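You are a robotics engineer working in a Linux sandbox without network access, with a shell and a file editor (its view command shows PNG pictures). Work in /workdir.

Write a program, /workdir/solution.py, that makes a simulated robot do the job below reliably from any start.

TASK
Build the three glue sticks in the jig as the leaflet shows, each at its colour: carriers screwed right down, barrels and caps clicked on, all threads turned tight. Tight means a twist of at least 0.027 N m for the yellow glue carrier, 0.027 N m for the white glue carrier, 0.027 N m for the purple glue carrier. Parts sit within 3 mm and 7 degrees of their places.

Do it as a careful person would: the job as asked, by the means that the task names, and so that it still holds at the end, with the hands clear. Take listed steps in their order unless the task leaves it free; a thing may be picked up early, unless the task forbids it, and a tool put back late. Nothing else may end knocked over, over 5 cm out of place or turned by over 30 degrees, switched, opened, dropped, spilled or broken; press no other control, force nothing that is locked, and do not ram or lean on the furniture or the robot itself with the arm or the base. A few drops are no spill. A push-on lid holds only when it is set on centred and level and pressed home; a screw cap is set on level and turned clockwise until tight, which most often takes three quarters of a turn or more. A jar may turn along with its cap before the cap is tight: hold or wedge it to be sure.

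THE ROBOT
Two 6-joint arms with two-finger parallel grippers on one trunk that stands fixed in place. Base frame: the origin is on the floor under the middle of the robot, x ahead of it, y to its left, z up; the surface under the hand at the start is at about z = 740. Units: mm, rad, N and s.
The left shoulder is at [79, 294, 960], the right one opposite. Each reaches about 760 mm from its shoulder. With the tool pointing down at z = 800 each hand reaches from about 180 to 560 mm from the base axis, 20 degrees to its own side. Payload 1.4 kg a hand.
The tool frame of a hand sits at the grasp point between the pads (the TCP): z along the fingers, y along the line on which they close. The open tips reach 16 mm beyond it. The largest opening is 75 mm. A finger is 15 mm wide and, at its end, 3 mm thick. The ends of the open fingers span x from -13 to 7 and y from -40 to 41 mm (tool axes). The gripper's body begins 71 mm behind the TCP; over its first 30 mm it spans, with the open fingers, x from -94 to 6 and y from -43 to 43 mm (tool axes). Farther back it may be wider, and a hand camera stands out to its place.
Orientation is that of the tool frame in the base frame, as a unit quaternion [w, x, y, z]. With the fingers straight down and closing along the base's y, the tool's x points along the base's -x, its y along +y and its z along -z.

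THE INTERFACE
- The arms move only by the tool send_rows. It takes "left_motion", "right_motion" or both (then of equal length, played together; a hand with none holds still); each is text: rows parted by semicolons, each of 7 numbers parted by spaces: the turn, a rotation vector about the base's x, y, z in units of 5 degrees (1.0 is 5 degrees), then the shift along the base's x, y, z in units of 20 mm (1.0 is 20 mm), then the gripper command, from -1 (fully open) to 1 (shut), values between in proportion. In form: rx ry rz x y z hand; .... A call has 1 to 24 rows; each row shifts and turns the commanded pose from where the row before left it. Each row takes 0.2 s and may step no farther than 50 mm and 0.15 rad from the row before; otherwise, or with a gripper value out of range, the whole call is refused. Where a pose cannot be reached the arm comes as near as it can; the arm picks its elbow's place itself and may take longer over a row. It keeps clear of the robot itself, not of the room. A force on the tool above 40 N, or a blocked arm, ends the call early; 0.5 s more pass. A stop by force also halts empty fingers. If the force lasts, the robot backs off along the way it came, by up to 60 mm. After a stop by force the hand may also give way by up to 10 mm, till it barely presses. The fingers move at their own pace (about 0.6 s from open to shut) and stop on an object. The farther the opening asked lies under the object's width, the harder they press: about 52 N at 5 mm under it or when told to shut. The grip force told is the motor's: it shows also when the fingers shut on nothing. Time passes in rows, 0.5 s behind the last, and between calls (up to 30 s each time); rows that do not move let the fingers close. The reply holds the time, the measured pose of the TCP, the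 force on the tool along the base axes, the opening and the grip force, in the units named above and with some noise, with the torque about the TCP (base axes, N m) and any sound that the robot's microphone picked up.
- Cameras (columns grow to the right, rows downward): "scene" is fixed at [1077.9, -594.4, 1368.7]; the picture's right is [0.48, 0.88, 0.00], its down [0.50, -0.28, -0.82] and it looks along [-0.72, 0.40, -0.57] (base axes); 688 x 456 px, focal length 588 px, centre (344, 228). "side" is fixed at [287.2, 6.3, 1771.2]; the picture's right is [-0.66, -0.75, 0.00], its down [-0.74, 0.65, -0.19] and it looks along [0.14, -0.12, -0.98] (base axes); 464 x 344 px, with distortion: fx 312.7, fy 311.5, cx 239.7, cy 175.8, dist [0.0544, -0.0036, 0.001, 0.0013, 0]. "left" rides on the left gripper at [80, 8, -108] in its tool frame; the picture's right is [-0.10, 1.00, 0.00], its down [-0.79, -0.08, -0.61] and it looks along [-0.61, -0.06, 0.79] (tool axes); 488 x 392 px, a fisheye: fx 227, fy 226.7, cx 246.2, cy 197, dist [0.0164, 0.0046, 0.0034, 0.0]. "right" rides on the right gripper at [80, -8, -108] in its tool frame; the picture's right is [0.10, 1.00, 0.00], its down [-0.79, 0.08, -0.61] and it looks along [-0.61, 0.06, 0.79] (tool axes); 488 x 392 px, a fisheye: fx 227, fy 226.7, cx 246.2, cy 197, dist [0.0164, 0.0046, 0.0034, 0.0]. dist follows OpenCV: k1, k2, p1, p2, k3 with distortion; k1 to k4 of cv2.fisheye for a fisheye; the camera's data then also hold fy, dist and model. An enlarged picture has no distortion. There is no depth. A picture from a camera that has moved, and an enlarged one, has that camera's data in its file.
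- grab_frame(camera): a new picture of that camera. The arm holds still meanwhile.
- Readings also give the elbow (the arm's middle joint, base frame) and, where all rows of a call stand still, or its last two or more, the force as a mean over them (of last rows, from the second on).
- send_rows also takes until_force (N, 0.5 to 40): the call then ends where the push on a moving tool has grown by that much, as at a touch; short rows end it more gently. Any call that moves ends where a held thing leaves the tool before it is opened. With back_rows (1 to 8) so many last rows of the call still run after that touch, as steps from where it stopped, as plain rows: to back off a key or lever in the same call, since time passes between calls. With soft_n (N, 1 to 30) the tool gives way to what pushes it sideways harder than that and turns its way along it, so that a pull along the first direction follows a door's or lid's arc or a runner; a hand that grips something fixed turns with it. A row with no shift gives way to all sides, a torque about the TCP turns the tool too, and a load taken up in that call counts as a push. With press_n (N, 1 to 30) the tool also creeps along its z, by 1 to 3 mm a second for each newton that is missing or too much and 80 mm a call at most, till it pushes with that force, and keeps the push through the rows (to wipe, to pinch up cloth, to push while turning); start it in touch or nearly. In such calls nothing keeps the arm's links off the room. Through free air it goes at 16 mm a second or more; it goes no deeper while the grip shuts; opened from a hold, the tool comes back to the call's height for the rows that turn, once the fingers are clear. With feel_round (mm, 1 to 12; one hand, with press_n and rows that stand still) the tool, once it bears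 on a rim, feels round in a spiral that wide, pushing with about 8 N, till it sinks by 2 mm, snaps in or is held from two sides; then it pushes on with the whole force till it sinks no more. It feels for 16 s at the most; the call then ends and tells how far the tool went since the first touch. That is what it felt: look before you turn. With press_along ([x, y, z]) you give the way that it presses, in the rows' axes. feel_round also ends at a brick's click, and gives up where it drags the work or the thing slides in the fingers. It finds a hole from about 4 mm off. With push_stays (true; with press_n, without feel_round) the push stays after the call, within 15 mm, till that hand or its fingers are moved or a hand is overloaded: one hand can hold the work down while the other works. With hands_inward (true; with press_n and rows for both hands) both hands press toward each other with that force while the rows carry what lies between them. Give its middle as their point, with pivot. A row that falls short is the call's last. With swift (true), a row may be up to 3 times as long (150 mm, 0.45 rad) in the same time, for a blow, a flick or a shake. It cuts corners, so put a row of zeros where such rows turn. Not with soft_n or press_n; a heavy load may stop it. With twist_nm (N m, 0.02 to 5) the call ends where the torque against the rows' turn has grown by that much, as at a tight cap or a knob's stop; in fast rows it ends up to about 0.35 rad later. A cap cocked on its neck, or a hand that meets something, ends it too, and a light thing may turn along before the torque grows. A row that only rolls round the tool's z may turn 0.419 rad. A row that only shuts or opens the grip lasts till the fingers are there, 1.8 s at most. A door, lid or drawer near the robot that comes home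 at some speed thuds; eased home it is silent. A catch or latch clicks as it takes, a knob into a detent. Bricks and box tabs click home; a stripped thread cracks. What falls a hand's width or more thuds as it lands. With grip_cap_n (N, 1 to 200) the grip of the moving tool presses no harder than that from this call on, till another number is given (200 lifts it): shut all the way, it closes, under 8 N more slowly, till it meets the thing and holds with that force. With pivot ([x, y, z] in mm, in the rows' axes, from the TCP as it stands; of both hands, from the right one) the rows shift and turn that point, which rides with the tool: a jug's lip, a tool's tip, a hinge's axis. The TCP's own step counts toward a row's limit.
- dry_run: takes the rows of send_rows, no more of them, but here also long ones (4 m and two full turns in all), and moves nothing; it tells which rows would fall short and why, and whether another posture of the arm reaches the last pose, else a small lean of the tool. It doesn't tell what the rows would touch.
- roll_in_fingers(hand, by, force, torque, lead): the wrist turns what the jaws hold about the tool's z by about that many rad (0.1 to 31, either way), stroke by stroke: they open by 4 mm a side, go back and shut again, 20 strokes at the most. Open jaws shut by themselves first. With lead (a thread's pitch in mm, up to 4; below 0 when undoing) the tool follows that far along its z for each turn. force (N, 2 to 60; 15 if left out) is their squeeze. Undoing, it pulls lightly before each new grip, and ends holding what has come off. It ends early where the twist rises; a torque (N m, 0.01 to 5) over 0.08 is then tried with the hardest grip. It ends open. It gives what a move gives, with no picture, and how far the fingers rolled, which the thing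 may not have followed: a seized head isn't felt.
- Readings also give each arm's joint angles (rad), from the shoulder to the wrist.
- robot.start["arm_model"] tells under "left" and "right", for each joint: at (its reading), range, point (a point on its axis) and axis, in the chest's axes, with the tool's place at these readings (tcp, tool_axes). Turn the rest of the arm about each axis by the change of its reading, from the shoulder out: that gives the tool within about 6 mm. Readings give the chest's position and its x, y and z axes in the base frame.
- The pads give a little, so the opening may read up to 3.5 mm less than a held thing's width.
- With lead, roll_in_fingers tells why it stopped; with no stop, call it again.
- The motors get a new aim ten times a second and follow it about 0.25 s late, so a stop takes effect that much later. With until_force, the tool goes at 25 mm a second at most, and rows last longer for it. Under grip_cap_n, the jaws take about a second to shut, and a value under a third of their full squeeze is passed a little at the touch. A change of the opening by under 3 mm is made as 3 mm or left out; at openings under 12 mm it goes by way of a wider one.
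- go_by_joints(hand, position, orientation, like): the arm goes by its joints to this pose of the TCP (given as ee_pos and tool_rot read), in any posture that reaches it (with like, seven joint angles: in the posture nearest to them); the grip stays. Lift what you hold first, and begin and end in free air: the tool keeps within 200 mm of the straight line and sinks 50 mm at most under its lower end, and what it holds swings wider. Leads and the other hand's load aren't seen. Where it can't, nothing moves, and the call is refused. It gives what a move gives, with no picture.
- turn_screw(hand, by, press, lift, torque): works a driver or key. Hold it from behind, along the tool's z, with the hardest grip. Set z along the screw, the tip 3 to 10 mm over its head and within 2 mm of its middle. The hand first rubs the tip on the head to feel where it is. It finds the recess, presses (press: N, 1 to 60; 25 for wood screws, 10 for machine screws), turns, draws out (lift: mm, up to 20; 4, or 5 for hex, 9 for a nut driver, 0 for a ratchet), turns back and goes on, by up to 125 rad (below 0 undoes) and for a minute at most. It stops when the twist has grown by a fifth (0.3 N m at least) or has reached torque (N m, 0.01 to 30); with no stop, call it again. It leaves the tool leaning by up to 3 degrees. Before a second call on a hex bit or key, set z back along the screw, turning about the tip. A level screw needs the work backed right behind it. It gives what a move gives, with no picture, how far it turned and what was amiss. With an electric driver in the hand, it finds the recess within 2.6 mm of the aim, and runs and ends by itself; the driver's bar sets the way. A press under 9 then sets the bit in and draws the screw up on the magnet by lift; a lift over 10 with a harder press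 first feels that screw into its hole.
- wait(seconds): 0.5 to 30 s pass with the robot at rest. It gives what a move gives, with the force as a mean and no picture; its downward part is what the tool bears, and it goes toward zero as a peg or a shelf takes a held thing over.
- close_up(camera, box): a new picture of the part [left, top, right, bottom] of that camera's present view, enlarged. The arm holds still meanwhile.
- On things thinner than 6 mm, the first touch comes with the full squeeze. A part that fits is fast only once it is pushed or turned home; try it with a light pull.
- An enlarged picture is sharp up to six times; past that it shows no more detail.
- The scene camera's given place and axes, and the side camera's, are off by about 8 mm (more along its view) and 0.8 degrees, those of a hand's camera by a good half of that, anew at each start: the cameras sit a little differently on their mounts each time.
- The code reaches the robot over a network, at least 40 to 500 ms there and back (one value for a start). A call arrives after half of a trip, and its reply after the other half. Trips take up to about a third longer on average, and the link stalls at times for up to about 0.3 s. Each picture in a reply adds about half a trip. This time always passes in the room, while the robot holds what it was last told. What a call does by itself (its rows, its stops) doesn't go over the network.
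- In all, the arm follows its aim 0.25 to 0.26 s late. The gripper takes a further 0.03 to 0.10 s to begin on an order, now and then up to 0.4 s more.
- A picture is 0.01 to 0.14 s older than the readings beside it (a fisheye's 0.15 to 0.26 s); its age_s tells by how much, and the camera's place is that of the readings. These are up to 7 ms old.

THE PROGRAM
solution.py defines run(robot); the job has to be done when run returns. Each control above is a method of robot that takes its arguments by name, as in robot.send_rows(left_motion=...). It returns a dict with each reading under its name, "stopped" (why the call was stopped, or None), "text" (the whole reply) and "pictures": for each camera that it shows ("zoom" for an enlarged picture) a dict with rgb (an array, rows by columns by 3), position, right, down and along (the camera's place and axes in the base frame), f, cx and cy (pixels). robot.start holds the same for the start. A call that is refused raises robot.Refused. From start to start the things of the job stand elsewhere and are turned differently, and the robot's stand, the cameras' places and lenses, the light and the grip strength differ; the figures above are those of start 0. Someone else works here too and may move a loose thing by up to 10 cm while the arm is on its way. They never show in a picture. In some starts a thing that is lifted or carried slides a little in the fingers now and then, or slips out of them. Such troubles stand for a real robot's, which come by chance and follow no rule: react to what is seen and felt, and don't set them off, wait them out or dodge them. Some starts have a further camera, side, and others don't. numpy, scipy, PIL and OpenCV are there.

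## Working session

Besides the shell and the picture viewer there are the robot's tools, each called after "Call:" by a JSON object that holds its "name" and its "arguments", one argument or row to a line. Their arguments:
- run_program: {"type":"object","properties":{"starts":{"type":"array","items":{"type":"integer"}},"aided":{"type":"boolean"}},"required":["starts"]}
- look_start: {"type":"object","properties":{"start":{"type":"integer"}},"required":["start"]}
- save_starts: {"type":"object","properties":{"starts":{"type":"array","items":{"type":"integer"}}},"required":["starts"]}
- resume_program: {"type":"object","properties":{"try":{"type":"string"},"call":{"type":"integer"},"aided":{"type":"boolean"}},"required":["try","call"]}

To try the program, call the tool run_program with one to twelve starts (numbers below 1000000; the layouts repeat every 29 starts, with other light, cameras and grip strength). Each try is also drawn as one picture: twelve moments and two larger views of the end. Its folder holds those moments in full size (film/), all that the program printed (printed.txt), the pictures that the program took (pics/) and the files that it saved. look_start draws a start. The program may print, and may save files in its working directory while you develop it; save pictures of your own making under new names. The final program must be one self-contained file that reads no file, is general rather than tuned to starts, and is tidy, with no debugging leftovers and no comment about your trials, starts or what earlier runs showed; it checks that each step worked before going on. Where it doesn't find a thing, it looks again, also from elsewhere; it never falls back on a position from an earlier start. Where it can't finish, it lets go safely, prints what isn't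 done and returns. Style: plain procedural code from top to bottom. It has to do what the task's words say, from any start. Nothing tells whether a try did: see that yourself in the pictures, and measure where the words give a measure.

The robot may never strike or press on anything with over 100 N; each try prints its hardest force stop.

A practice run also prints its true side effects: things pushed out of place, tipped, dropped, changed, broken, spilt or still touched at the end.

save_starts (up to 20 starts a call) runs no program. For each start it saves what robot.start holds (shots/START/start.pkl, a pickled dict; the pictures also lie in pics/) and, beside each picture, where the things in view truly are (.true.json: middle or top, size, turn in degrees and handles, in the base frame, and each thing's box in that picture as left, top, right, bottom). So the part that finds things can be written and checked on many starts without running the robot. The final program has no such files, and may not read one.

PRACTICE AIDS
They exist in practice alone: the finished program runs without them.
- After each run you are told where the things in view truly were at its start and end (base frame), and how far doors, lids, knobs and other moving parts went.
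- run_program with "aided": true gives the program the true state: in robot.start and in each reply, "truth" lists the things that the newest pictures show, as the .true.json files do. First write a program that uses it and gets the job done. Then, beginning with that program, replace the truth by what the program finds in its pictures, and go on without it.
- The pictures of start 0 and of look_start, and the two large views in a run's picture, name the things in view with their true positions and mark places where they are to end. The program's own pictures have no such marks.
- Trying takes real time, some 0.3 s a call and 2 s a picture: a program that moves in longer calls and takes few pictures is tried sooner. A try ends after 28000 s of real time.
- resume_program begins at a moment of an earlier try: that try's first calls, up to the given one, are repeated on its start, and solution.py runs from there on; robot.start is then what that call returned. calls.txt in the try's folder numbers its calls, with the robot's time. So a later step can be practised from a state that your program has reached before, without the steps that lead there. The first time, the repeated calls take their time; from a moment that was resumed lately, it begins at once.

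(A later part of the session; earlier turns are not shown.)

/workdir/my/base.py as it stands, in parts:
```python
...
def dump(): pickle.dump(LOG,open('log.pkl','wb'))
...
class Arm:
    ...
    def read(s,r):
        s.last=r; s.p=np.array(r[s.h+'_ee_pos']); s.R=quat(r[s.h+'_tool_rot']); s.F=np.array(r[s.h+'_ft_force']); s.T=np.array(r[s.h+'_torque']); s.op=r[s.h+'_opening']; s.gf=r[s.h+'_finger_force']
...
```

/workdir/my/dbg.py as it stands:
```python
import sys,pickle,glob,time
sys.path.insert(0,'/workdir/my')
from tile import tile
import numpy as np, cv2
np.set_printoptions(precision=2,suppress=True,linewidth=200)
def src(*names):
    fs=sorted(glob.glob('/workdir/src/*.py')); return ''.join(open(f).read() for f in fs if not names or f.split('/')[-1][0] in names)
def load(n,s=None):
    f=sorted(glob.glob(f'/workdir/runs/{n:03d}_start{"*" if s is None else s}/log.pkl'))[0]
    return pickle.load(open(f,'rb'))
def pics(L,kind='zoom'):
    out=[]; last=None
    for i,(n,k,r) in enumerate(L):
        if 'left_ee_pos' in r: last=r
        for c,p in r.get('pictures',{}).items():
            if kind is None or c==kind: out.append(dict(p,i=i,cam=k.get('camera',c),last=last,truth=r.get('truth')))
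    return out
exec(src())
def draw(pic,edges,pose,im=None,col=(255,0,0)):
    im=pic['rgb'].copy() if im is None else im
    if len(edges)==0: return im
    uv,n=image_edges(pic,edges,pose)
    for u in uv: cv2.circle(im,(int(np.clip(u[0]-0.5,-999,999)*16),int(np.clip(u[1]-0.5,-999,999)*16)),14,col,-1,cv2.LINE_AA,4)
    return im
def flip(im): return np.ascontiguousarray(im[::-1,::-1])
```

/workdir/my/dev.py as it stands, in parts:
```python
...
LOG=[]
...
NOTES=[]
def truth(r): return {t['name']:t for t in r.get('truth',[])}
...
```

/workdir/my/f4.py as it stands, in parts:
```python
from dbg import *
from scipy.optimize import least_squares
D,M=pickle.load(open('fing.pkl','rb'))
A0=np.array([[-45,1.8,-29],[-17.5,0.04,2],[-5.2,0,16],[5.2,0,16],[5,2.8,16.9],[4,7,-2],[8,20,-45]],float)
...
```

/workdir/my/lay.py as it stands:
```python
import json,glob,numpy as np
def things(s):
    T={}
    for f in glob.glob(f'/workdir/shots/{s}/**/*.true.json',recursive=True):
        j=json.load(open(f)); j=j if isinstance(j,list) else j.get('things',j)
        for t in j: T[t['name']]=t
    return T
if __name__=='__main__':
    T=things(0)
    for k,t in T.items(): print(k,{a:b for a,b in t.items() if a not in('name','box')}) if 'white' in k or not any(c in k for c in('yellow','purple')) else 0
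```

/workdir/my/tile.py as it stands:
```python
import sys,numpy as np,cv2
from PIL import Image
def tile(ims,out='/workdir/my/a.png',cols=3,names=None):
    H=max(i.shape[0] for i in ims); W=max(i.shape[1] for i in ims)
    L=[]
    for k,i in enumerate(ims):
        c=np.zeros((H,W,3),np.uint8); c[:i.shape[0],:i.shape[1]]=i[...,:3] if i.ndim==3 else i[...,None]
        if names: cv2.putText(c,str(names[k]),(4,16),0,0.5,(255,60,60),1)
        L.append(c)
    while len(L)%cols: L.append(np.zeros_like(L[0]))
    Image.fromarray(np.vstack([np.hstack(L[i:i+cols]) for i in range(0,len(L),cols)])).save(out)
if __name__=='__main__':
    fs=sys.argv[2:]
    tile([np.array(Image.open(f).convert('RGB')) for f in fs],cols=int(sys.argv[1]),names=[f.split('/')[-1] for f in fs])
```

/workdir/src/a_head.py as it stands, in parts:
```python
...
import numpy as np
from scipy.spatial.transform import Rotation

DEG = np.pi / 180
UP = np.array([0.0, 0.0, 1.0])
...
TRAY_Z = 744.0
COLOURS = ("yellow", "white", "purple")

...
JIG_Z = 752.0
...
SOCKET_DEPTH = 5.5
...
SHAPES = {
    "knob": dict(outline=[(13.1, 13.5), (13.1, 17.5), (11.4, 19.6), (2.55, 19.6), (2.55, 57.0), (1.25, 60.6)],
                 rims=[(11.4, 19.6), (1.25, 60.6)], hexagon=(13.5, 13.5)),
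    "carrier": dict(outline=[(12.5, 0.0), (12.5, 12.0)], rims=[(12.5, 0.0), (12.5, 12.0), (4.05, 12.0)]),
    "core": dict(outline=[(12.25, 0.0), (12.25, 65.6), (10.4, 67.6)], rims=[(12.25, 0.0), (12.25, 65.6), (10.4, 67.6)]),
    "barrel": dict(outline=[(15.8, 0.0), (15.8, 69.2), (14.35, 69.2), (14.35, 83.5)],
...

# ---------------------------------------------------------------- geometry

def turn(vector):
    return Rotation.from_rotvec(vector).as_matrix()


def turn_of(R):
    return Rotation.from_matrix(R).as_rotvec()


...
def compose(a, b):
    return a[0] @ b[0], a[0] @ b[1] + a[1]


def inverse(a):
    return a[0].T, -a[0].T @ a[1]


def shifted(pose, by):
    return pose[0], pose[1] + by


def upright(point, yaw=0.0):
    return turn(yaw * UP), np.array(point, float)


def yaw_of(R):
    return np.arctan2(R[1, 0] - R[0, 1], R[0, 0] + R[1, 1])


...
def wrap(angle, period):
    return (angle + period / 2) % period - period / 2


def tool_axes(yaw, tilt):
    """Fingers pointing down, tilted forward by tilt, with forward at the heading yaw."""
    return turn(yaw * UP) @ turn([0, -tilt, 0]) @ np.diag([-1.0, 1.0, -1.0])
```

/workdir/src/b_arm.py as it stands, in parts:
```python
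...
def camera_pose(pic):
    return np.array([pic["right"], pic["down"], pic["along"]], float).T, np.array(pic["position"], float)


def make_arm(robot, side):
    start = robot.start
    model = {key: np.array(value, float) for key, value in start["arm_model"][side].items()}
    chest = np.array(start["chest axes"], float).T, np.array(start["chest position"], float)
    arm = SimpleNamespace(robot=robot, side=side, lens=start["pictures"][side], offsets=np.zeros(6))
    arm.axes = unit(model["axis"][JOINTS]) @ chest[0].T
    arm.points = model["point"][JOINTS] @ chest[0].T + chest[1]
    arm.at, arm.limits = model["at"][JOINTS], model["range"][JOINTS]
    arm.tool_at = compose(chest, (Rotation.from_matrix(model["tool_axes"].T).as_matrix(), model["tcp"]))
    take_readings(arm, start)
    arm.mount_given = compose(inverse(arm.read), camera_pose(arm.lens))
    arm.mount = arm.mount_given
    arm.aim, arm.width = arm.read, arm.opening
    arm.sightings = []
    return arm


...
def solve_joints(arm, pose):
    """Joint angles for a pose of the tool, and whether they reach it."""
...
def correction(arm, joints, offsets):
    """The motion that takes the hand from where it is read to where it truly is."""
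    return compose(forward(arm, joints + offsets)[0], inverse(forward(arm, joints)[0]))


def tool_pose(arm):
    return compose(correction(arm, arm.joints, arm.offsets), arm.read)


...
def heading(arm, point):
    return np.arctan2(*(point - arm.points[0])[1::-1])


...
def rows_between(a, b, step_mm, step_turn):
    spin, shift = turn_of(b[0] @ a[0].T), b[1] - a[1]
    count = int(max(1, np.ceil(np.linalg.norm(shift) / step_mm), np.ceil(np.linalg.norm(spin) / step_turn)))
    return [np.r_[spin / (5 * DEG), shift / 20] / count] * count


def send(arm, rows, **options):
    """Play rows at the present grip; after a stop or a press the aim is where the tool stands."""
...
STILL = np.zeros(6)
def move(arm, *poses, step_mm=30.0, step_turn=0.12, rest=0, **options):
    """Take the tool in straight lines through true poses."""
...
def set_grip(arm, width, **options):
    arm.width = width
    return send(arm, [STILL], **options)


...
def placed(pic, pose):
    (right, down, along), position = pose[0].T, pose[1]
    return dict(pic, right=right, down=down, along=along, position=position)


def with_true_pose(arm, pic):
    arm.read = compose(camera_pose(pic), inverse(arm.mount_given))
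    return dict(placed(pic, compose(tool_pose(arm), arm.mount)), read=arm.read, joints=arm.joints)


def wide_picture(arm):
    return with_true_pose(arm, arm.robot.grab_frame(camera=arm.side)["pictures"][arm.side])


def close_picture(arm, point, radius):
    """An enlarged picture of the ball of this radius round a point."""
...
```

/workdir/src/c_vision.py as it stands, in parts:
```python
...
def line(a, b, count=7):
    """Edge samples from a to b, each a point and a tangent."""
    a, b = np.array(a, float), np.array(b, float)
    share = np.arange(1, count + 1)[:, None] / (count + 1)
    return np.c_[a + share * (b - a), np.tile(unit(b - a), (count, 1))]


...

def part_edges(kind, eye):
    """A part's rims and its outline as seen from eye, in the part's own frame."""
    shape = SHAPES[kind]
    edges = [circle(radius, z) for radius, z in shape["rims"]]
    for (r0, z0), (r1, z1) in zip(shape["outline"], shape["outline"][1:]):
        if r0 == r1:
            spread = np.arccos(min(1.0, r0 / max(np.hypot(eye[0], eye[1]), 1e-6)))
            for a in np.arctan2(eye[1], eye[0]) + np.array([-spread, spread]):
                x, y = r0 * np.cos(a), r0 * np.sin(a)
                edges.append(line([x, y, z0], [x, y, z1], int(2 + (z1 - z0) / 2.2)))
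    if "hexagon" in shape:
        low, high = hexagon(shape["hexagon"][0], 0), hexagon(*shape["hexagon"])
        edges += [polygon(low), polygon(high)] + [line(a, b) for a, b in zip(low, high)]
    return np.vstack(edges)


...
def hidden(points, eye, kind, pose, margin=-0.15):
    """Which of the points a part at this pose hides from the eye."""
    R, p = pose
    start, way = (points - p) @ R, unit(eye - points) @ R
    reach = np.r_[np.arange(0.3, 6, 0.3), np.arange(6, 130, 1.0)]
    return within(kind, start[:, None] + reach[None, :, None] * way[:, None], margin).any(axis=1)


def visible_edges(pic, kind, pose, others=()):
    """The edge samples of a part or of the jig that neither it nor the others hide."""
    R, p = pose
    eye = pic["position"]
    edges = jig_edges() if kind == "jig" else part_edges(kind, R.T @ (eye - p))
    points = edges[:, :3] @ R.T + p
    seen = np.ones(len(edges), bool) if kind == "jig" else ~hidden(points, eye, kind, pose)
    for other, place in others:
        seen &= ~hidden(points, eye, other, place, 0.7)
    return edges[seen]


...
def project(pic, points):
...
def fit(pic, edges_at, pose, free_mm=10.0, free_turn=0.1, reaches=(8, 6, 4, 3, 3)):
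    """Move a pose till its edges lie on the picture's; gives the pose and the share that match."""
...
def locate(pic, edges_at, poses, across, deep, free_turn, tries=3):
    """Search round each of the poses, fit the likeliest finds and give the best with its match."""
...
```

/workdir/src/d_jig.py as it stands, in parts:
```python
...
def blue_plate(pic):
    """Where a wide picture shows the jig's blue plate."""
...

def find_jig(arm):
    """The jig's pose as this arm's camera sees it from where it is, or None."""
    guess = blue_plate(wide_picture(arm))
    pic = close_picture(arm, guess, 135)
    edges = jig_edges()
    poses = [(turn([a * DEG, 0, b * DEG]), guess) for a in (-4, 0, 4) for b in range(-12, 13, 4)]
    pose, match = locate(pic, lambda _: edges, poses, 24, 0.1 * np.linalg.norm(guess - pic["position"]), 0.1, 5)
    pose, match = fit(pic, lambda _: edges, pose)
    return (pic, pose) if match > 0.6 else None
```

```bash
cd /workdir/my; cat > lay2.py <<'EOF'
from lay import *
import cv2
ims=[]
from tile import tile
for s in range(29):
    T=things(s); trays=[]
    for f in glob.glob(f'/workdir/shots/{s}/**/*.true.json',recursive=True):
        j=json.load(open(f)); j=j if isinstance(j,list) else j.get('things',j)
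        for t in j:
            if 'tray' in t['name'] and not any(abs(t['centre'][1]-u['centre'][1])<5 for u in trays): trays.append(t)
    trays.sort(key=lambda t:-t['centre'][1])
    d=lambda k,y:[int(np.hypot(t['centre'][0]-60,t['centre'][1]-y)) for c in('yellow','white','purple') for t in [T.get(c+' '+k)] if t]
    print(s,[(int(t['centre'][0]),int(t['centre'][1]),int(t['yaw'])) for t in trays],'R kn',d('twist knob',-300),'ca',d('glue carrier',-300),'co',d('glue core',-300),'ba',d('stick barrel',-300),'L kn',d('twist knob',300),'co',d('glue core',300))
EOF
python3 lay2.py
```

```text
0 [(476, 78, -111)] R kn [562, 496, 629] ca [460, 530, 603] co [540, 665, 601] ba [507, 489, 533] L kn [471, 486, 468] co [563, 549, 550]
1 [(480, -370, -96)] R kn [660, 593, 730] ca [561, 632, 705] co [633, 763, 696] ba [485, 487, 494] L kn [479, 478, 492] co [558, 570, 559]
2 [(401, -385, -102)] R kn [576, 543, 617] ca [470, 509, 555] co [616, 683, 646] ba [411, 416, 420] L kn [354, 412, 305] co [464, 373, 415]
3 [(465, 26, -74)] R kn [519, 495, 553] ca [419, 447, 485] co [572, 624, 594] ba [552, 535, 578] L kn [488, 548, 433] co [597, 494, 542]
4 [(396, -468, -89)] R kn [579, 545, 622] ca [474, 513, 560] co [619, 687, 650] ba [429, 404, 465] L kn [341, 398, 293] co [451, 362, 402]
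5 [(378, -416, -111)] R kn [594, 566, 630] ca [491, 523, 564] co [642, 699, 667] ba [398, 407, 404] L kn [354, 412, 302] co [463, 368, 411]
6 [(468, -466, -82)] R kn [631, 563, 701] ca [533, 605, 678] co [601, 732, 666] ba [492, 463, 531] L kn [429, 432, 437] co [512, 516, 509]
7 [(491, 112, -100)] R kn [596, 538, 658] ca [489, 552, 619] co [593, 705, 647] ba [571, 589, 563] L kn [470, 494, 458] co [568, 538, 548]
8 [(479, -381, -95)] R kn [642, 597, 691] ca [532, 582, 635] co [665, 751, 705] ba [486, 485, 499] L kn [450, 486, 425] co [555, 502, 524]
9 [(418, -407, -75)] R kn [580, 515, 648] ca [478, 548, 618] co [562, 685, 621] ba [425, 397, 465] L kn [346, 371, 336] co [445, 416, 424]
10 [(514, 17, -113)] R kn [553, 491, 618] ca [448, 515, 584] co [542, 659, 599] ba [571, 542, 610] L kn [534, 551, 528] co [628, 608, 613]
11 [(510, -415, -88)] R kn [678, 612, 746] ca [577, 647, 718] co [655, 782, 717] ba [522, 508, 545] L kn [448, 449, 459] co [530, 537, 528]
12 [(387, -417, -88)] R kn [570, 503, 640] ca [471, 543, 615] co [545, 673, 608] ba [403, 387, 433] L kn [297, 325, 287] co [398, 366, 375]
13 [(453, -414, -89)] R kn [646, 578, 715] ca [548, 619, 691] co [617, 748, 681] ba [466, 452, 492] L kn [448, 450, 458] co [530, 537, 528]
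14 [(541, 173, -109)] R kn [674, 608, 742] ca [573, 643, 714] co [650, 777, 713] ba [527, 504, 560] L kn [497, 496, 509] co [576, 586, 576]
15 [(516, 172, -86)] R kn [656, 609, 708] ca [546, 599, 656] co [674, 765, 717] ba [517, 497, 546] L kn [473, 503, 454] co [575, 533, 549]
16 [(481, -559, -66)] R kn [551, 507, 602] ca [442, 492, 548] co [576, 661, 615] ba [530, 475, 589] L kn [551, 588, 521] co [657, 598, 623]
17 [(483, 76, -104)] R kn [565, 506, 630] ca [460, 525, 593] co [559, 673, 615] ba [521, 499, 552] L kn [478, 501, 467] co [576, 546, 556]
18 [(462, 161, -91)] R kn [611, 555, 671] ca [502, 563, 628] co [614, 720, 665] ba [518, 487, 558] L kn [425, 453, 409] co [526, 488, 502]
19 [(466, 165, -93)] R kn [617, 559, 678] ca [508, 571, 637] co [616, 725, 669] ba [480, 474, 496] L kn [427, 452, 414] co [526, 494, 505]
20 [(408, -376, -90)] R kn [615, 550, 682] ca [513, 582, 653] co [595, 719, 656] ba [415, 408, 435] L kn [364, 381, 362] co [458, 442, 443]
21 [(460, -403, -101)] R kn [669, 631, 712] ca [562, 603, 651] co [704, 777, 738] ba [473, 474, 482] L kn [465, 505, 435] co [572, 511, 538]
22 [(445, -522, -83)] R kn [567, 518, 622] ca [459, 513, 572] co [584, 677, 628] ba [494, 458, 538] L kn [495, 531, 470] co [600, 547, 569]
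23 [(468, 119, -89)] R kn [584, 535, 640] ca [475, 530, 590] co [599, 694, 644] ba [532, 528, 547] L kn [446, 483, 420] co [551, 498, 519]
24 [(479, 103, -107)] R kn [581, 517, 648] ca [477, 547, 618] co [564, 686, 624] ba [520, 502, 547] L kn [463, 478, 458] co [555, 539, 541]
25 [(476, 83, -64)] R kn [565, 549, 590] ca [470, 489, 518] co [628, 665, 642] ba [568, 547, 598] L kn [469, 531, 411] co [577, 469, 520]
26 [(497, 80, -75)] R kn [579, 550, 616] ca [475, 508, 550] co [625, 684, 651] ba [543, 491, 600] L kn [489, 541, 443] co [598, 511, 551]
27 [(447, 184, -81)] R kn [619, 572, 672] ca [510, 563, 621] co [638, 729, 681] ba [501, 498, 515] L kn [404, 441, 377] co [509, 454, 477]
28 [(506, 68, -101)] R kn [578, 523, 637] ca [469, 531, 594] co [582, 687, 633] ba [561, 568, 564] L kn [502, 529, 486] co [602, 566, 579]
```

View /workdir/start0/pics/000_side.png

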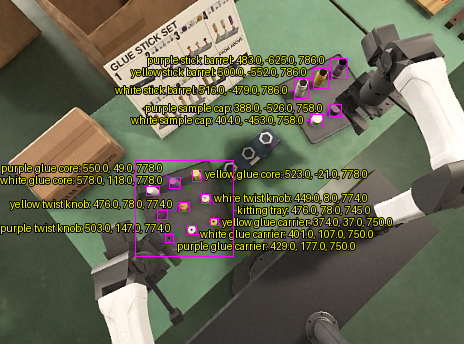

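```bash
cd /workdir; python3 - <<'EOF'
import re
p='src/a_head.py'; s=open(p).read()
s=s.replace("from scipy.spatial.transform import Rotation","from scipy.optimize import least_squares\nfrom scipy.spatial.transform import Rotation")
s=s.replace('''

# ---------------------------------------------------------------- geometry''','''
# A finger's outline as the hand's camera sees it, in tool axes with y counted outward from the pad.
FINGER = np.array([[-45.55, 1.93, -28.5], [-17.97, 0.06, 2.04], [-5.32, 0.06, 16.0], [5.32, 0.05, 16.0],
                   [5.67, 2.69, 16.73], [5.9, 7.6, -11.45], [5.94, 21.35, -44.45]])


# ---------------------------------------------------------------- geometry''',1)
open(p,'w').write(s)
p='src/b_arm.py'; s=open(p).read()
s=s.replace("    arm.sightings = []\n","")
s=s.replace('''    return dict(placed(pic, compose(tool_pose(arm), arm.mount)), read=arm.read, joints=arm.joints)''','''    tool = tool_pose(arm)
    return dict(placed(pic, compose(tool, arm.mount)), tool=tool, opening=arm.opening)''')
open(p,'w').write(s)
p='src/c_vision.py'; s=open(p).read()
s=s.replace('''def part_edges(kind, eye):''','''def finger_outlines(opening):
    return [(FINGER + [0, opening / 2, 0]) * [1, side, 1] for side in (-1, 1)]


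def finger_edges(opening):
    return np.vstack([line(a, b, count) for outline in finger_outlines(opening)
                      for a, b, count in zip(outline, outline[1:], (16, 8, 4, 2, 12, 14))])


def part_edges(kind, eye):''')
s=s.replace('''def visible_edges(pic, kind, pose, others=()):
    """The edge samples of a part or of the jig that neither it nor the others hide."""''','''def behind_hand(pic, points):
    """Which of the points the fingers or the gripper's body hide."""
    R, p = pic["tool"]
    if "fingers" not in pic:
        pic["fingers"] = np.zeros(pic["rgb"].shape[:2], np.uint8)
        for outline, side in zip(finger_outlines(pic["opening"]), (-1, 1)):
            root = outline[-1] + [[0, 6 * side, -27], [0, -22 * side, -27]]
            corners = project(pic, np.vstack([outline, root]) @ R.T + p).clip(-3000, 3000).astype(np.int32)
            cv2.fillPoly(pic["fingers"], [corners], 1)
            cv2.polylines(pic["fingers"], [corners], True, 1, 6)
    u, v = np.clip(project(pic, points), 0, np.array(pic["fingers"].shape[::-1]) - 1).astype(int).T
    local, eye = (points - p) @ R, (pic["position"] - p) @ R
    beside = abs(local[:, 1]) > pic["opening"] / 2
    return (beside & (pic["fingers"][v, u] > 0)) | (eye[0] - local[:, 0] > 1.85 * (local[:, 2] - eye[2]))


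def visible_edges(pic, kind, pose, others=()):
    """The edge samples of a part or of the jig that neither it, the hand nor the others hide."""''')
s=s.replace('''    seen = np.ones(len(edges), bool) if kind == "jig" else ~hidden(points, eye, kind, pose)
''','''    seen = ~behind_hand(pic, points)
    if kind != "jig":
        seen &= ~hidden(points, eye, kind, pose)
''')
open(p,'w').write(s)
p='src/d_jig.py'; s=open(p).read()
i=s.index('def find_jig')
s=s[:i]+'''def reachable(arm, pose):
    """Whether the arm reaches the pose with its elbow still bent and its wrist off its stops."""
    joints, reached = solve_joints(arm, pose)
    return reached and joints[2] > MIN_ELBOW and (abs(joints - arm.limits.T)[:, 3:] > 0.08).all()


def viewpoint(arm, point, swing=0.0, tilt=20 * DEG, away=130.0):
    """A reachable pose from which the camera sees the point below the fingertips."""
    for extra in range(0, 300, 20):
        R = tool_axes(heading(arm, point) + swing, min(tilt + extra / 400, 50 * DEG))
        pose = R, point - R @ [15, 0, away + extra]
        if pose[1][2] > TRAVEL_Z - 20 and reachable(arm, pose):
            break
    return pose


def calibrate_mount(arm):
    """Find how the camera sits on the hand from where it sees the fingers."""
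    for width in (60, 45, 70, 35):
        set_grip(arm, width)
        send(arm, [STILL] * 2)
        tool = tool_pose(arm)
        pic = close_picture(arm, tool[1] - 8 * tool[0][:, 2], 50)
        edges = finger_edges(arm.opening)
        seen, match = locate(pic, lambda _: edges, [pic["tool"]], 14, 18, 0.004)
        if match > 0.7:
            arm.mount = compose(inverse(seen), camera_pose(pic))
            print("mount", arm.side, match, arm.mount[1] - arm.mount_given[1])
            return True
    return False


def sight_jig(arm, guess, across):
    """The jig's pose as a close picture from here shows it, with the picture; or None."""
    pic = close_picture(arm, guess[1], 125)
    spread = 4 * DEG if across > 20 else 0.0
    poses = [(turn([a, 0, b]) @ guess[0], guess[1])
             for a in {-spread, 0, spread} for b in {k * spread for k in range(-3, 4)}]
    deep = 0.004 * across * np.linalg.norm(guess[1] - pic["position"])
    pose, match = locate(pic, lambda at: visible_edges(pic, "jig", at), poses, across, deep, 0.1, 5)
    pose, match = fit(pic, lambda at: visible_edges(pic, "jig", at), pose)
    return (pic, pose) if match > 0.7 else None


def fit_offsets(arm, sightings):
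    """The joints' offsets that make all sightings show one level jig; gives that jig's pose."""
    def misses(x):
        found = [compose(correction(arm, joints, x[:6]), pose) for joints, pose in sightings]
        errors = [np.r_[p - x[6:9], 300 * turn_of(R @ turn(x[9] * UP).T)] for R, p in found]
        return np.r_[np.concatenate(errors), x[:6] / 0.04, (x[8] - JIG_Z) / 2]

    start = np.r_[arm.offsets, sightings[0][1][1], 0]
    result = least_squares(misses, start, loss="soft_l1", x_scale=[0.003] * 6 + [1, 1, 1, 0.003])
    arm.offsets = result.x[:6]
    print("offsets", arm.side, np.degrees(arm.offsets), result.x[6:9], np.degrees(result.x[9]), result.fun[:-7].std())
    return upright(result.x[6:9], result.x[9])


def calibrate(arm, first_look):
    """Look at the jig from several sides and learn the arm's offsets. Gives the jig's pose, or None."""
    sightings, jig = [], None
    for shift in ([0, 0, 0], [0, -70, 20], [-40, 70, 30], [30, 0, -30]):
        move(arm, viewpoint(arm, first_look + shift, away=230), rest=2)
        if arm.mount is arm.mount_given and not calibrate_mount(arm):
            continue
        found = sight_jig(arm, upright(blue_plate(wide_picture(arm))), 25)
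        if found:
            break
    else:
        return None
    for swing, aside, tilt, away in ((25, -50, 30, 150), (-25, -50, 10, 140), (0, 0, 35, 170), (-25, 50, 25, 140),
                                     (25, 50, 10, 150), (0, 0, 0, 140), (None,) * 4):
        if found:
            pic, pose = found
            sightings.append((arm.joints, compose(compose(arm.read, inverse(pic["tool"])), pose)))
            jig = fit_offsets(arm, sightings)
        if swing is not None:
            move(arm, viewpoint(arm, jig[1] + [0, aside, 0], swing * DEG, tilt * DEG, away), rest=2)
            found = sight_jig(arm, jig, 16)
    return jig if len(sightings) >= 3 else None
'''
open(p,'w').write(s)
EOF
cd my; cat > t1.py <<'EOF'
from dbg import *
class R0: pass
r=R0(); r.start=load(10,2)[0][2]
arm=make_arm(r,'right'); print(arm.limits, arm.at)
for z in (760,800,900,940):
  for tilt in (0,15,30,45):
    out=[]
    for d in (250,300,350,400,450,480,500,520,540,560,580,600,620,640,660):
        q,ok=solve_joints(arm,(tool_axes(0,tilt*DEG),np.array([60+d,-300,z]))); out.append('%d:%s'%(d,'%.2f/%.2f'%(q[2],q[3]) if ok else '-'))
    print(z,tilt,' '.join(o for o in out if not o.endswith(':-')))
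EOF
python3 t1.py
```

```text
[[-2.58  3.02]
 [-1.54  2.06]
 [ 0.03  3.05]
 [-1.54  1.54]
 [ 0.03  3.11]
 [-2.06  2.06]] [-0.29  0.11  1.8   1.23  1.58 -0.29]
760 0 250:2.25/0.44 300:2.01/0.54 350:1.75/0.66 400:1.44/0.81 450:1.04/1.01 480:0.65/1.20
760 15 250:2.53/0.08 300:2.31/0.16 350:2.08/0.26 400:1.82/0.37 450:1.53/0.51 480:1.32/0.61 500:1.16/0.69 520:0.97/0.79 540:0.71/0.92
760 30 250:2.79/-0.34 300:2.59/-0.27 350:2.37/-0.18 400:2.14/-0.08 450:1.90/0.04 480:1.73/0.12 500:1.62/0.18 520:1.49/0.24 540:1.35/0.31 560:1.19/0.38 580:1.01/0.48 600:0.76/0.60
760 45 250:3.03/-0.96 300:2.83/-0.82 350:2.62/-0.70 400:2.41/-0.58 450:2.18/-0.46 480:2.04/-0.38 500:1.94/-0.33 520:1.83/-0.27 540:1.72/-0.21 560:1.60/-0.15 580:1.48/-0.09 600:1.33/-0.01 620:1.17/0.07 640:0.98/0.17 660:0.73/0.30
800 0 250:2.21/0.60 300:1.98/0.68 350:1.71/0.78 400:1.40/0.92 450:0.99/1.12 480:0.55/1.33
800 15 250:2.48/0.28 300:2.27/0.33 350:2.04/0.40 400:1.78/0.50 450:1.49/0.63 480:1.28/0.72 500:1.11/0.80 520:0.91/0.90 540:0.62/1.04
800 30 250:2.74/-0.07 300:2.55/-0.06 350:2.34/-0.01 400:2.11/0.07 450:1.87/0.17 480:1.70/0.24 500:1.58/0.29 520:1.46/0.35 540:1.32/0.41 560:1.16/0.49 580:0.96/0.58 600:0.70/0.71
800 45 250:2.99/-0.52 300:2.81/-0.53 350:2.61/-0.48 400:2.40/-0.41 450:2.17/-0.31 480:2.03/-0.25 500:1.93/-0.20 520:1.82/-0.15 540:1.71/-0.10 560:1.59/-0.05 580:1.46/0.02 600:1.32/0.08 620:1.16/0.16 640:0.96/0.26 660:0.70/0.39
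900 0 250:2.01/1.00 300:1.78/1.05 350:1.51/1.13 400:1.18/1.25 450:0.62/1.50
900 15 250:2.24/0.75 300:2.05/0.75 350:1.84/0.78 400:1.58/0.85 450:1.27/0.96 480:1.03/1.06 500:0.81/1.15 520:0.43/1.34
900 30 250:2.48/0.50 300:2.32/0.44 350:2.14/0.43 400:1.93/0.46 450:1.69/0.52 480:1.52/0.57 500:1.39/0.62 520:1.26/0.67 540:1.10/0.74 560:0.90/0.82 580:0.62/0.96
900 45 250:2.72/0.24 300:2.59/0.10 350:2.43/0.04 400:2.24/0.04 450:2.03/0.07 480:1.89/0.11 500:1.79/0.14 520:1.68/0.18 540:1.57/0.22 560:1.45/0.26 580:1.31/0.32 600:1.16/0.39 620:0.97/0.47 640:0.72/0.58
940 0 250:1.88/1.16 300:1.66/1.20 350:1.38/1.28 400:1.02/1.41
940 15 250:2.11/0.92 300:1.93/0.91 350:1.71/0.94 400:1.45/1.00 450:1.12/1.12 480:0.83/1.23 500:0.51/1.38
940 30 250:2.34/0.67 300:2.20/0.61 350:2.02/0.59 400:1.81/0.61 450:1.57/0.67 480:1.40/0.72 500:1.27/0.77 520:1.12/0.82 540:0.93/0.90 560:0.68/1.01
940 45 250:2.58/0.43 300:2.46/0.30 350:2.31/0.23 400:2.13/0.21 450:1.93/0.23 480:1.79/0.26 500:1.69/0.29 520:1.58/0.32 540:1.47/0.36 560:1.34/0.40 580:1.20/0.46 600:1.03/0.53 620:0.81/0.63 640:0.43/0.81
```

```bash
cd /workdir; python3 - <<'EOF'
p='src/a_head.py'; s=open(p).read()
s=s.replace('''COLOURS = (''','''TRAVEL_Z = 930.0
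MIN_ELBOW = 0.55
COLOURS = (''',1)
open(p,'w').write(s)
EOF
cat >> my/dev.py <<'EOF'
def strip(o):
    if isinstance(o,dict): return {k:strip(v) for k,v in o.items() if k not in('tones','edges','fingers','robot')}
    if isinstance(o,SimpleNamespace): return SimpleNamespace(**strip(vars(o)))
    if isinstance(o,(list,tuple)): return type(o)(strip(v) for v in o)
    return o
def note(*a): NOTES.append(strip(a))
BASE=[0]
def checkpoint(name,state):
    print('CHECKPOINT',name,'call',BASE[0]+len(LOG)-1); pickle.dump((BASE[0]+len(LOG)-1,strip(state)),open('ck_%s.pkl'%name,'wb'))
def restore(robot,run,name):
    BASE[0],state=pickle.load(open('/workdir/runs/%s/ck_%s.pkl'%(run,name),'rb'))
    def fix(o):
        if isinstance(o,SimpleNamespace):
            if hasattr(o,'side'): o.robot=robot
            for v in vars(o).values(): fix(v)
        elif isinstance(o,dict): [fix(v) for v in o.values()]
        elif isinstance(o,(list,tuple)): [fix(v) for v in o]
    fix(state); return state
def show(p): return '%s rot %s'%(p[1],np.degrees(turn_of(p[0])))
def true_pose(t,kind): return upright([t['centre'][0],t['centre'][1],t['foot_top_z'][0]],(t['yaw']+30)*DEG if kind=='knob' else 0)
EOF
cat > my/x.py <<'EOF'
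def gauge(arm, kind, guess, across=8.0, free_turn=0.01, others=(), deep=None, pic=None):
    height = SHAPES[kind]["outline"][-1][1]
    if pic is None: pic = close_picture(arm, guess[1] + guess[0][:, 2] * height / 2, max(height / 2, 16) + across + 6)
    pose, match = locate(pic, lambda at: visible_edges(pic, kind, at, others), [guess], across, across if deep is None else deep, free_turn)
    note('gauge',kind,pic,pose,match)
    return pose, match, pic
def grasp_pose(foot, yaw, tilt, tip):
    R = tool_axes(yaw, tilt)
    return R, foot + UP * (tip + 4 * np.cos(tilt) + 5.3 * np.sin(tilt)) - 12 * R[:, 2]
EOF
cat > my/e5.py <<'EOF'
def body(robot):
    T=truth(robot.start)
    arm=make_arm(robot,'right')
    jig=calibrate(arm,np.array([490,-200,JIG_Z]))
    print('jig',show(jig))
    checkpoint('cal',(arm,jig,T))
    robot.say=True
    knob=true_pose(T['white twist knob'],'knob')
    yaw=heading(arm,knob[1]); yaw+=wrap(yaw_of(knob[0])-yaw,60*DEG)
    tilt=20*DEG
    g=grasp_pose(knob[1],yaw,tilt,6.0)
    print(np.degrees(yaw),reachable(arm,g),reachable(arm,shifted(g,UP*100)))
    arm.width=50
    move(arm,shifted(g,UP*130),shifted(g,UP*60),rest=2)
    for h in (60,25,0):
        knob,m,_=gauge(arm,'knob',knob,8 if h==60 else 3,[0.01,0.01,0.1]); print(h,show(knob),m)
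        yaw+=wrap(yaw_of(knob[0])-yaw,60*DEG); g=grasp_pose(knob[1],yaw,tilt,6.0)
        move(arm,shifted(g,UP*{60:25,25:0,0:0}[h]),rest=2,step_mm=10)
        print('miss',tool_pose(arm)[1]-g[1])
    set_grip(arm,0,grip_cap_n=20); send(arm,[STILL]*3)
    knob,m,pic=gauge(arm,'knob',knob,3,0.1); held=compose(inverse(pic['tool']),knob); print('gripped',show(knob),m,show(held))
    move(arm,shifted(g,UP*70),rest=2,step_mm=15)
    knob,m,pic=gauge(arm,'knob',compose(tool_pose(arm),held),3,0.1); held=compose(inverse(pic['tool']),knob); print('lifted',show(knob),m,show(held))
    for h in (70,20,8):
        goal=compose(shifted(jig,UP*(SOCKET_DEPTH+h)),(turn(UP*60*DEG*np.round((yaw_of(knob[0])-yaw)/(60*DEG))),np.zeros(3)))
        move(arm,compose(goal,inverse(held)),rest=3,step_mm=20)
        pic=close_picture(arm,goal[1]+UP*20,55)
        k2,m,_=gauge(arm,'knob',compose(pic['tool'],held),3,0.1,pic=pic); held=compose(inverse(pic['tool']),k2)
        j2,m2=locate(pic,lambda at:visible_edges(pic,'jig',at,[('knob',k2)]),[jig],4,4,0.01); note('jig','jig',pic,j2,m2)
        print(h,'knob',show(k2),m,'held',show(held),'jig',show(j2),m2)
    checkpoint('hover',(arm,jig,T,held))
EOF
cat > mk.sh <<'EOF'
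#!/bin/bash
cd /workdir; cat src/*.py my/dev.py my/x.py my/$1.py > solution.py; python3 -m py_compile solution.py
EOF
./mk.sh e5
```

```text
(no output)
```

Call:
{"name": "run_program", "arguments": {
  "starts": [3],
  "aided": true
}}

```text
start 3: the program ran to its end; ended at 45 s after 36 calls; force stops 0; side effects: wj white knob is still touched; picture: runs/011_start3/film.png
truly, at the start (base frame, mm): yellow twist knob middle [465.0, 26.0, 774.0], turned -74.0 degrees; yellow glue core middle [562.0, -24.0, 778.0], turned -74.0 degrees; white twist knob middle [485.0, -46.0, 774.0], turned -74.0 degrees; white glue core middle [521.0, 121.0, 778.0], turned -74.0 degrees; purple twist knob middle [444.0, 98.0, 774.0], turned -74.0 degrees; purple glue core middle [541.0, 49.0, 778.0], turned -74.0 degrees; yellow glue carrier middle [409.0, -68.0, 750.0], turned -74.0 degrees; yellow stick barrel middle [521.0, -604.0, 786.0], turned -107.0 degrees; yellow sample cap middle [389.0, -643.0, 758.0], turned -107.0 degrees; white glue carrier middle [388.0, 4.0, 750.0], turned -74.0 degrees; white stick barrel middle [542.0, -533.0, 786.0], turned -107.0 degrees; white sample cap middle [432.0, -499.0, 758.0], turned -107.0 degrees; purple glue carrier middle [367.0, 76.0, 750.0], turned -74.0 degrees; purple stick barrel middle [499.0, -676.0, 786.0], turned -107.0 degrees; purple sample cap middle [411.0, -571.0, 758.0], turned -107.0 degrees; kitting tray middle [465.0, 26.0, 745.0], turned -74.0 degrees
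truly, at the end (base frame, mm): yellow twist knob middle [465.0, 26.0, 774.0], turned -74.0 degrees; yellow glue core middle [562.0, -24.0, 778.0], turned -74.0 degrees; white twist knob middle [519.0, -302.0, 796.0], turned -90.0 degrees; white glue core middle [521.0, 121.0, 778.0], turned -74.0 degrees; purple twist knob middle [444.0, 98.0, 774.0], turned -74.0 degrees; purple glue core middle [541.0, 49.0, 778.0], turned -74.0 degrees; yellow glue carrier middle [409.0, -68.0, 750.0], turned -74.0 degrees; yellow stick barrel middle [521.0, -604.0, 786.0], turned -107.0 degrees; yellow sample cap middle [389.0, -643.0, 758.0], turned -107.0 degrees; white glue carrier middle [388.0, 4.0, 750.0], turned -74.0 degrees; white stick barrel middle [542.0, -533.0, 786.0], turned -107.0 degrees; white sample cap middle [432.0, -499.0, 758.0], turned -107.0 degrees; purple glue carrier middle [367.0, 76.0, 750.0], turned -74.0 degrees; purple stick barrel middle [499.0, -676.0, 786.0], turned -107.0 degrees; purple sample cap middle [411.0, -571.0, 758.0], turned -107.0 degrees; leaflet middle [802.0, -369.0, 873.0], turned -103.0 degrees
```

```bash
cd /workdir; d=$(ls -d runs/* | tail -1); echo $d; cat $d/out.txt
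```

```text
runs/011_start3
mount right 1.0 [-0.82  0.35 -1.1 ]
offsets right [-0.    0.04  0.29  1.47  0.5  -0.18] [ 519.77 -297.3   751.84] 2.8146375376114037 0.026705199277158614
offsets right [ 0.01 -0.14  0.38  1.58  1.41  3.32] [ 513.51 -302.68  751.93] -0.6751897273051846 0.5175104355515354
offsets right [-0.02 -0.26  0.5   1.59  1.19  3.15] [ 513.01 -301.8   752.07] -0.454712430715801 0.6285705882287034
offsets right [-0.02 -0.34  0.58  1.61  1.17  3.04] [ 512.51 -301.49  752.2 ] -0.32038633198286315 0.5934241806634042
offsets right [ 0.01 -0.21  0.4   1.66  1.25  3.12] [ 513.15 -301.99  752.39] -0.43971226370997424 0.6248474386049784
offsets right [ 0.03 -0.17  0.37  1.64  1.35  3.21] [ 513.34 -302.47  752.32] -0.5785838516211341 0.6301503941534666
offsets right [ 0.02 -0.13  0.28  1.68  1.3   3.15] [ 513.67 -302.43  752.53] -0.538968767471489 0.610436489661086
jig [ 513.67 -302.43  752.53] rot [ 0.    0.   -0.54]
CHECKPOINT cal call 18
16.000000000000004 True True
  [19 26s] send_rows r {} [486.1, -41.8, 831.1] F [-0.2, -0.1, 1.6] T [-0.05, 0.05, 0.01] op 50.0 0.0  
60 [480.93 -46.16 745.86] rot [  0.46   0.02 -44.63] 0.7880794701986755
  [21 28s] send_rows r {} [482.8, -41.8, 796.5] F [0.3, -0.8, 1.2] T [0.01, 0.0, 0.04] op 50.0 0.0  
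miss [-0.07  0.28 26.33]
25 [480.23 -45.39 746.09] rot [  0.5    0.07 -44.44] 0.7619047619047619
  [23 30s] send_rows r {} [483.6, -39.9, 771.0] F [0.3, -0.7, 1.5] T [-0.03, 0.04, 0.02] op 50.0 0.0  
miss [1.45 1.44 0.64]
0 [479.76 -44.71 746.17] rot [  0.41   0.08 -44.6 ] 0.8287671232876712
  [25 31s] send_rows r {} [482.2, -40.3, 769.8] F [1.5, 1.0, 0.0] T [0.04, 0.05, 0.03] op 50.0 0.1  
miss [ 0.48  0.35 -0.61]
  [26 34s] send_rows r {'grip_cap_n': 20} [482.8, -39.7, 770.9] F [5.3, 3.7, -0.2] T [-0.08, 0.06, 0.02] op 25.9 16.7  
  [27 35s] send_rows r {} [482.7, -39.9, 770.5] F [2.1, 1.9, 0.6] T [-0.04, 0.08, 0.02] op 25.9 16.7  
gripped [478.86 -44.52 746.35] rot [  0.54   0.35 -44.09] 0.8582677165354331 [ 5.75  0.04 22.11] rot [  80.44 -140.39  -13.82]
  [29 37s] send_rows r {} [482.1, -39.0, 837.1] F [0.3, -1.2, -1.6] T [0.01, -0.03, 0.01] op 25.9 16.9  
lifted [480.11 -43.04 812.21] rot [  1.28  -0.68 -44.51] 0.8740157480314961 [ 4.37  0.09 23.49] rot [  81.73 -141.15  -13.1 ]
  [31 41s] send_rows r {} [517.8, -302.2, 853.4] F [0.2, 0.8, 0.8] T [-0.01, -0.03, -0.05] op 25.9 17.1  
70 knob [ 512.29 -303.22  828.47] rot [  0.43  -0.23 -60.26] 0.8110236220472441 held [ 4.7   0.09 22.84] rot [  81.07 -141.56  -12.94] jig [ 513.35 -301.68  752.47] rot [-0.03 -0.07 -0.46] 1.0
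  [33 43s] send_rows r {} [519.0, -302.1, 802.2] F [0.4, -0.6, 1.1] T [0.02, 0.01, 0.04] op 25.9 16.7  
20 knob [ 513.73 -303.23  777.2 ] rot [  0.24   0.1  -60.96] 0.8740157480314961 held [ 4.51  0.15 23.37] rot [  81.47 -141.1   -13.19] jig [ 512.76 -301.88  752.53] rot [-0.11 -0.06 -0.5 ] 1.0
  [35 45s] send_rows r {} [518.2, -301.3, 790.4] F [-0.2, -0.8, 0.8] T [-0.03, 0.01, -0.02] op 25.9 16.4  
8 knob [ 511.92 -302.69  766.12] rot [ -0.27   0.87 -60.7 ] 0.8976377952755905 held [ 5.36  0.04 22.41] rot [  81.22 -140.41  -13.79] jig [ 512.96 -301.41  752.77] rot [-0.1  -0.05 -0.41] 0.9775280898876404
CHECKPOINT hover call 36
```

```bash
cd /workdir/my; cat > vn.py <<'EOF'
from dbg import *
import os
run=sys.argv[1]; d=sorted(glob.glob(f'/workdir/runs/{int(run):03d}_*'))[0] if run.isdigit() else '/workdir/runs/'+run
N=pickle.load(open(d+'/notes.pkl','rb'))
sel=[int(a) for a in sys.argv[2].split(',')] if len(sys.argv)>2 else range(len(N))[-6:]
ims=[];names=[]
for i in sel:
    n=N[i]; pic=n[2]
    im=pic['rgb'].copy() if n[3] is None or os.environ.get('RAW') else draw(pic,visible_edges(pic,n[1],n[3]),n[3])
    ims.append(flip(im)); names.append('%d %s %s %.2f'%(i,n[0],n[1],n[4]))
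tile(ims,names=names); print(len(N))
EOF
python3 vn.py 11 0,2,3,5,9,10
```

```text
11
```

View /workdir/my/a.png

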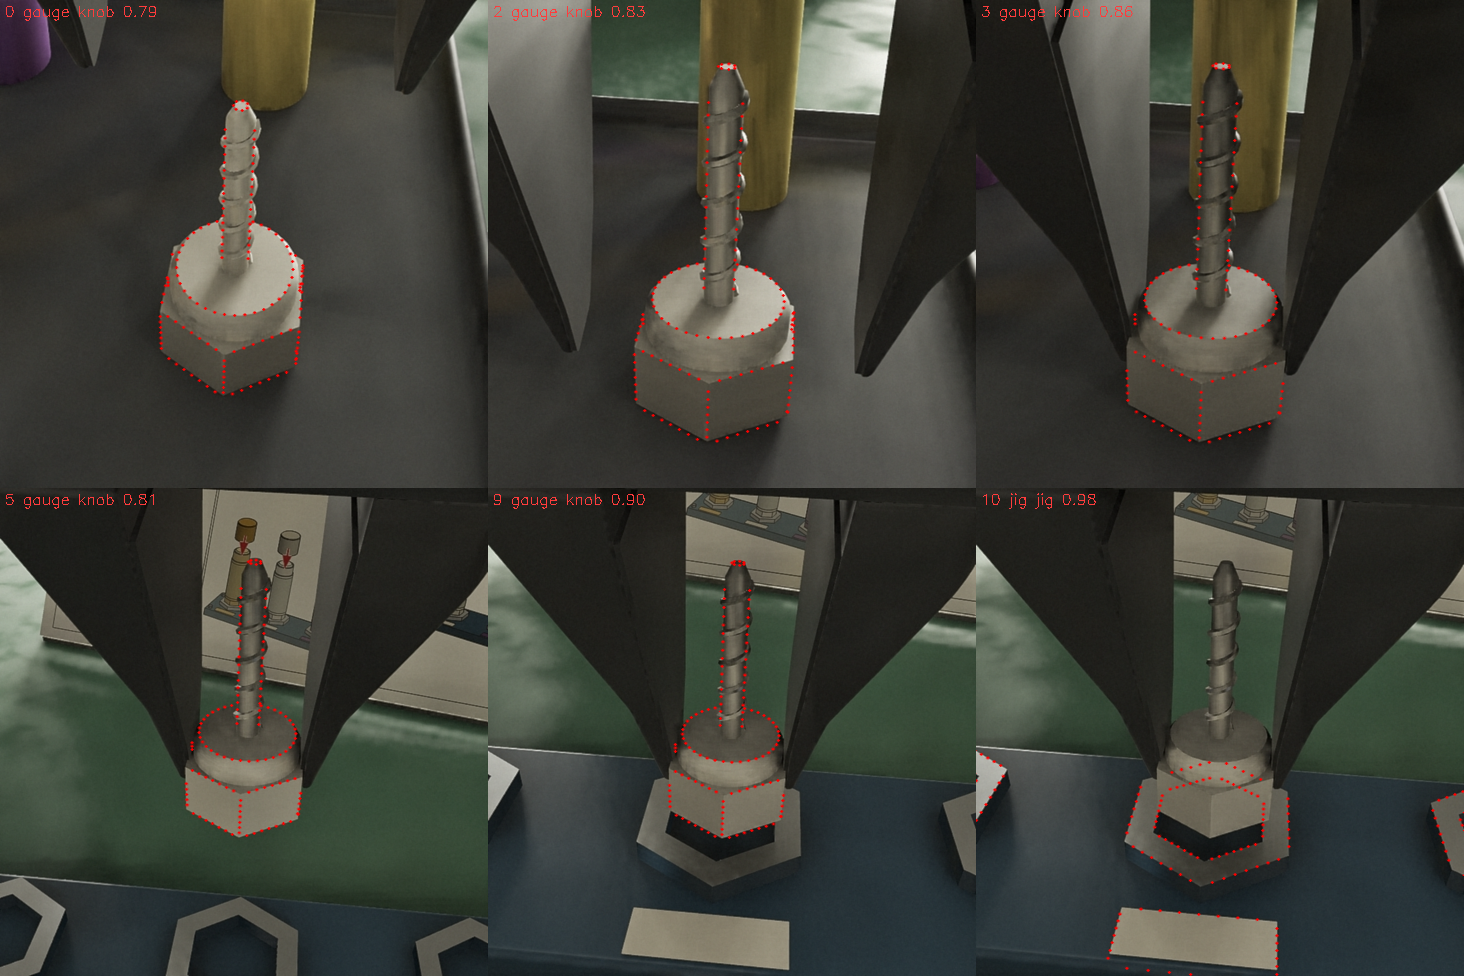

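```bash
cd /workdir; cat > my/e6.py <<'EOF'
def body(robot):
    arm,jig,T,held=restore(robot,'011_start3','hover')
    robot.say=True
    def look():
        nonlocal held
        pic=close_picture(arm,jig[1]+UP*22,42)
        k2,m,_=gauge(arm,'knob',compose(pic['tool'],held),3,0.1,pic=pic); held=compose(inverse(pic['tool']),k2)
        j2,m2=locate(pic,lambda at:visible_edges(pic,'jig',at,[('knob',k2)]),[jig],4,4,0.003); note('jig','jig',pic,j2,m2)
        rel=compose(inverse(j2),k2)
        print('rel',show(rel),'%.2f %.2f'%(m,m2),'held',held[1],'jig',j2[1],'read',arm.read[1],'aim',arm.aim[1])
        return k2,j2
    for h in (3,3,3,3):
        k2,j2=look()
        goal=compose(j2,upright([0,0,SOCKET_DEPTH+h],-60*DEG))
        d=compose(goal,inverse(k2))
        new=compose(d,arm.aim); new=(new[0],arm.aim[1]+goal[1]-k2[1]+(d[0]-np.eye(3))@(arm.read[1]-k2[1]))
        send(arm,rows_between(arm.aim,new,10,0.1)+[STILL]*2)
    look()
    for i in range(12):
        send(arm,[np.r_[0,0,0,0,0,-1/20]]+[STILL]*1)
        if i%2: look()
    checkpoint('down',(arm,jig,T,held))
EOF
./mk.sh e6
```

```text
(no output)
```

Call:
{"name": "resume_program", "arguments": {
  "try": "011_start3",
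  "call": 36,
  "aided": true
}}

```text
start 3: the program ran to its end; ended at 65 s after 27 calls; force stops 0; side effects: wj white knob is still touched; picture: runs/012_start3/film.png
truly, at the start (base frame, mm): yellow twist knob middle [465.0, 26.0, 774.0], turned -74.0 degrees; yellow glue core middle [562.0, -24.0, 778.0], turned -74.0 degrees; white twist knob middle [485.0, -46.0, 774.0], turned -74.0 degrees; white glue core middle [521.0, 121.0, 778.0], turned -74.0 degrees; purple twist knob middle [444.0, 98.0, 774.0], turned -74.0 degrees; purple glue core middle [541.0, 49.0, 778.0], turned -74.0 degrees; yellow glue carrier middle [409.0, -68.0, 750.0], turned -74.0 degrees; yellow stick barrel middle [521.0, -604.0, 786.0], turned -107.0 degrees; yellow sample cap middle [389.0, -643.0, 758.0], turned -107.0 degrees; white glue carrier middle [388.0, 4.0, 750.0], turned -74.0 degrees; white stick barrel middle [542.0, -533.0, 786.0], turned -107.0 degrees; white sample cap middle [432.0, -499.0, 758.0], turned -107.0 degrees; purple glue carrier middle [367.0, 76.0, 750.0], turned -74.0 degrees; purple stick barrel middle [499.0, -676.0, 786.0], turned -107.0 degrees; purple sample cap middle [411.0, -571.0, 758.0], turned -107.0 degrees; kitting tray middle [465.0, 26.0, 745.0], turned -74.0 degrees
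truly, at the end (base frame, mm): yellow twist knob middle [465.0, 26.0, 774.0], turned -74.0 degrees; yellow glue core middle [562.0, -24.0, 778.0], turned -74.0 degrees; white twist knob middle [520.0, -300.0, 783.0], turned -90.0 degrees; white glue core middle [521.0, 121.0, 778.0], turned -74.0 degrees; purple twist knob middle [444.0, 98.0, 774.0], turned -74.0 degrees; purple glue core middle [541.0, 49.0, 778.0], turned -74.0 degrees; yellow glue carrier middle [409.0, -68.0, 750.0], turned -74.0 degrees; yellow stick barrel middle [521.0, -604.0, 786.0], turned -107.0 degrees; yellow sample cap middle [389.0, -643.0, 758.0], turned -107.0 degrees; white glue carrier middle [388.0, 4.0, 750.0], turned -74.0 degrees; white stick barrel middle [542.0, -533.0, 786.0], turned -107.0 degrees; white sample cap middle [432.0, -499.0, 758.0], turned -107.0 degrees; purple glue carrier middle [367.0, 76.0, 750.0], turned -74.0 degrees; purple stick barrel middle [499.0, -676.0, 786.0], turned -107.0 degrees; purple sample cap middle [411.0, -571.0, 758.0], turned -107.0 degrees; leaflet middle [802.0, -369.0, 873.0], turned -103.0 degrees
```

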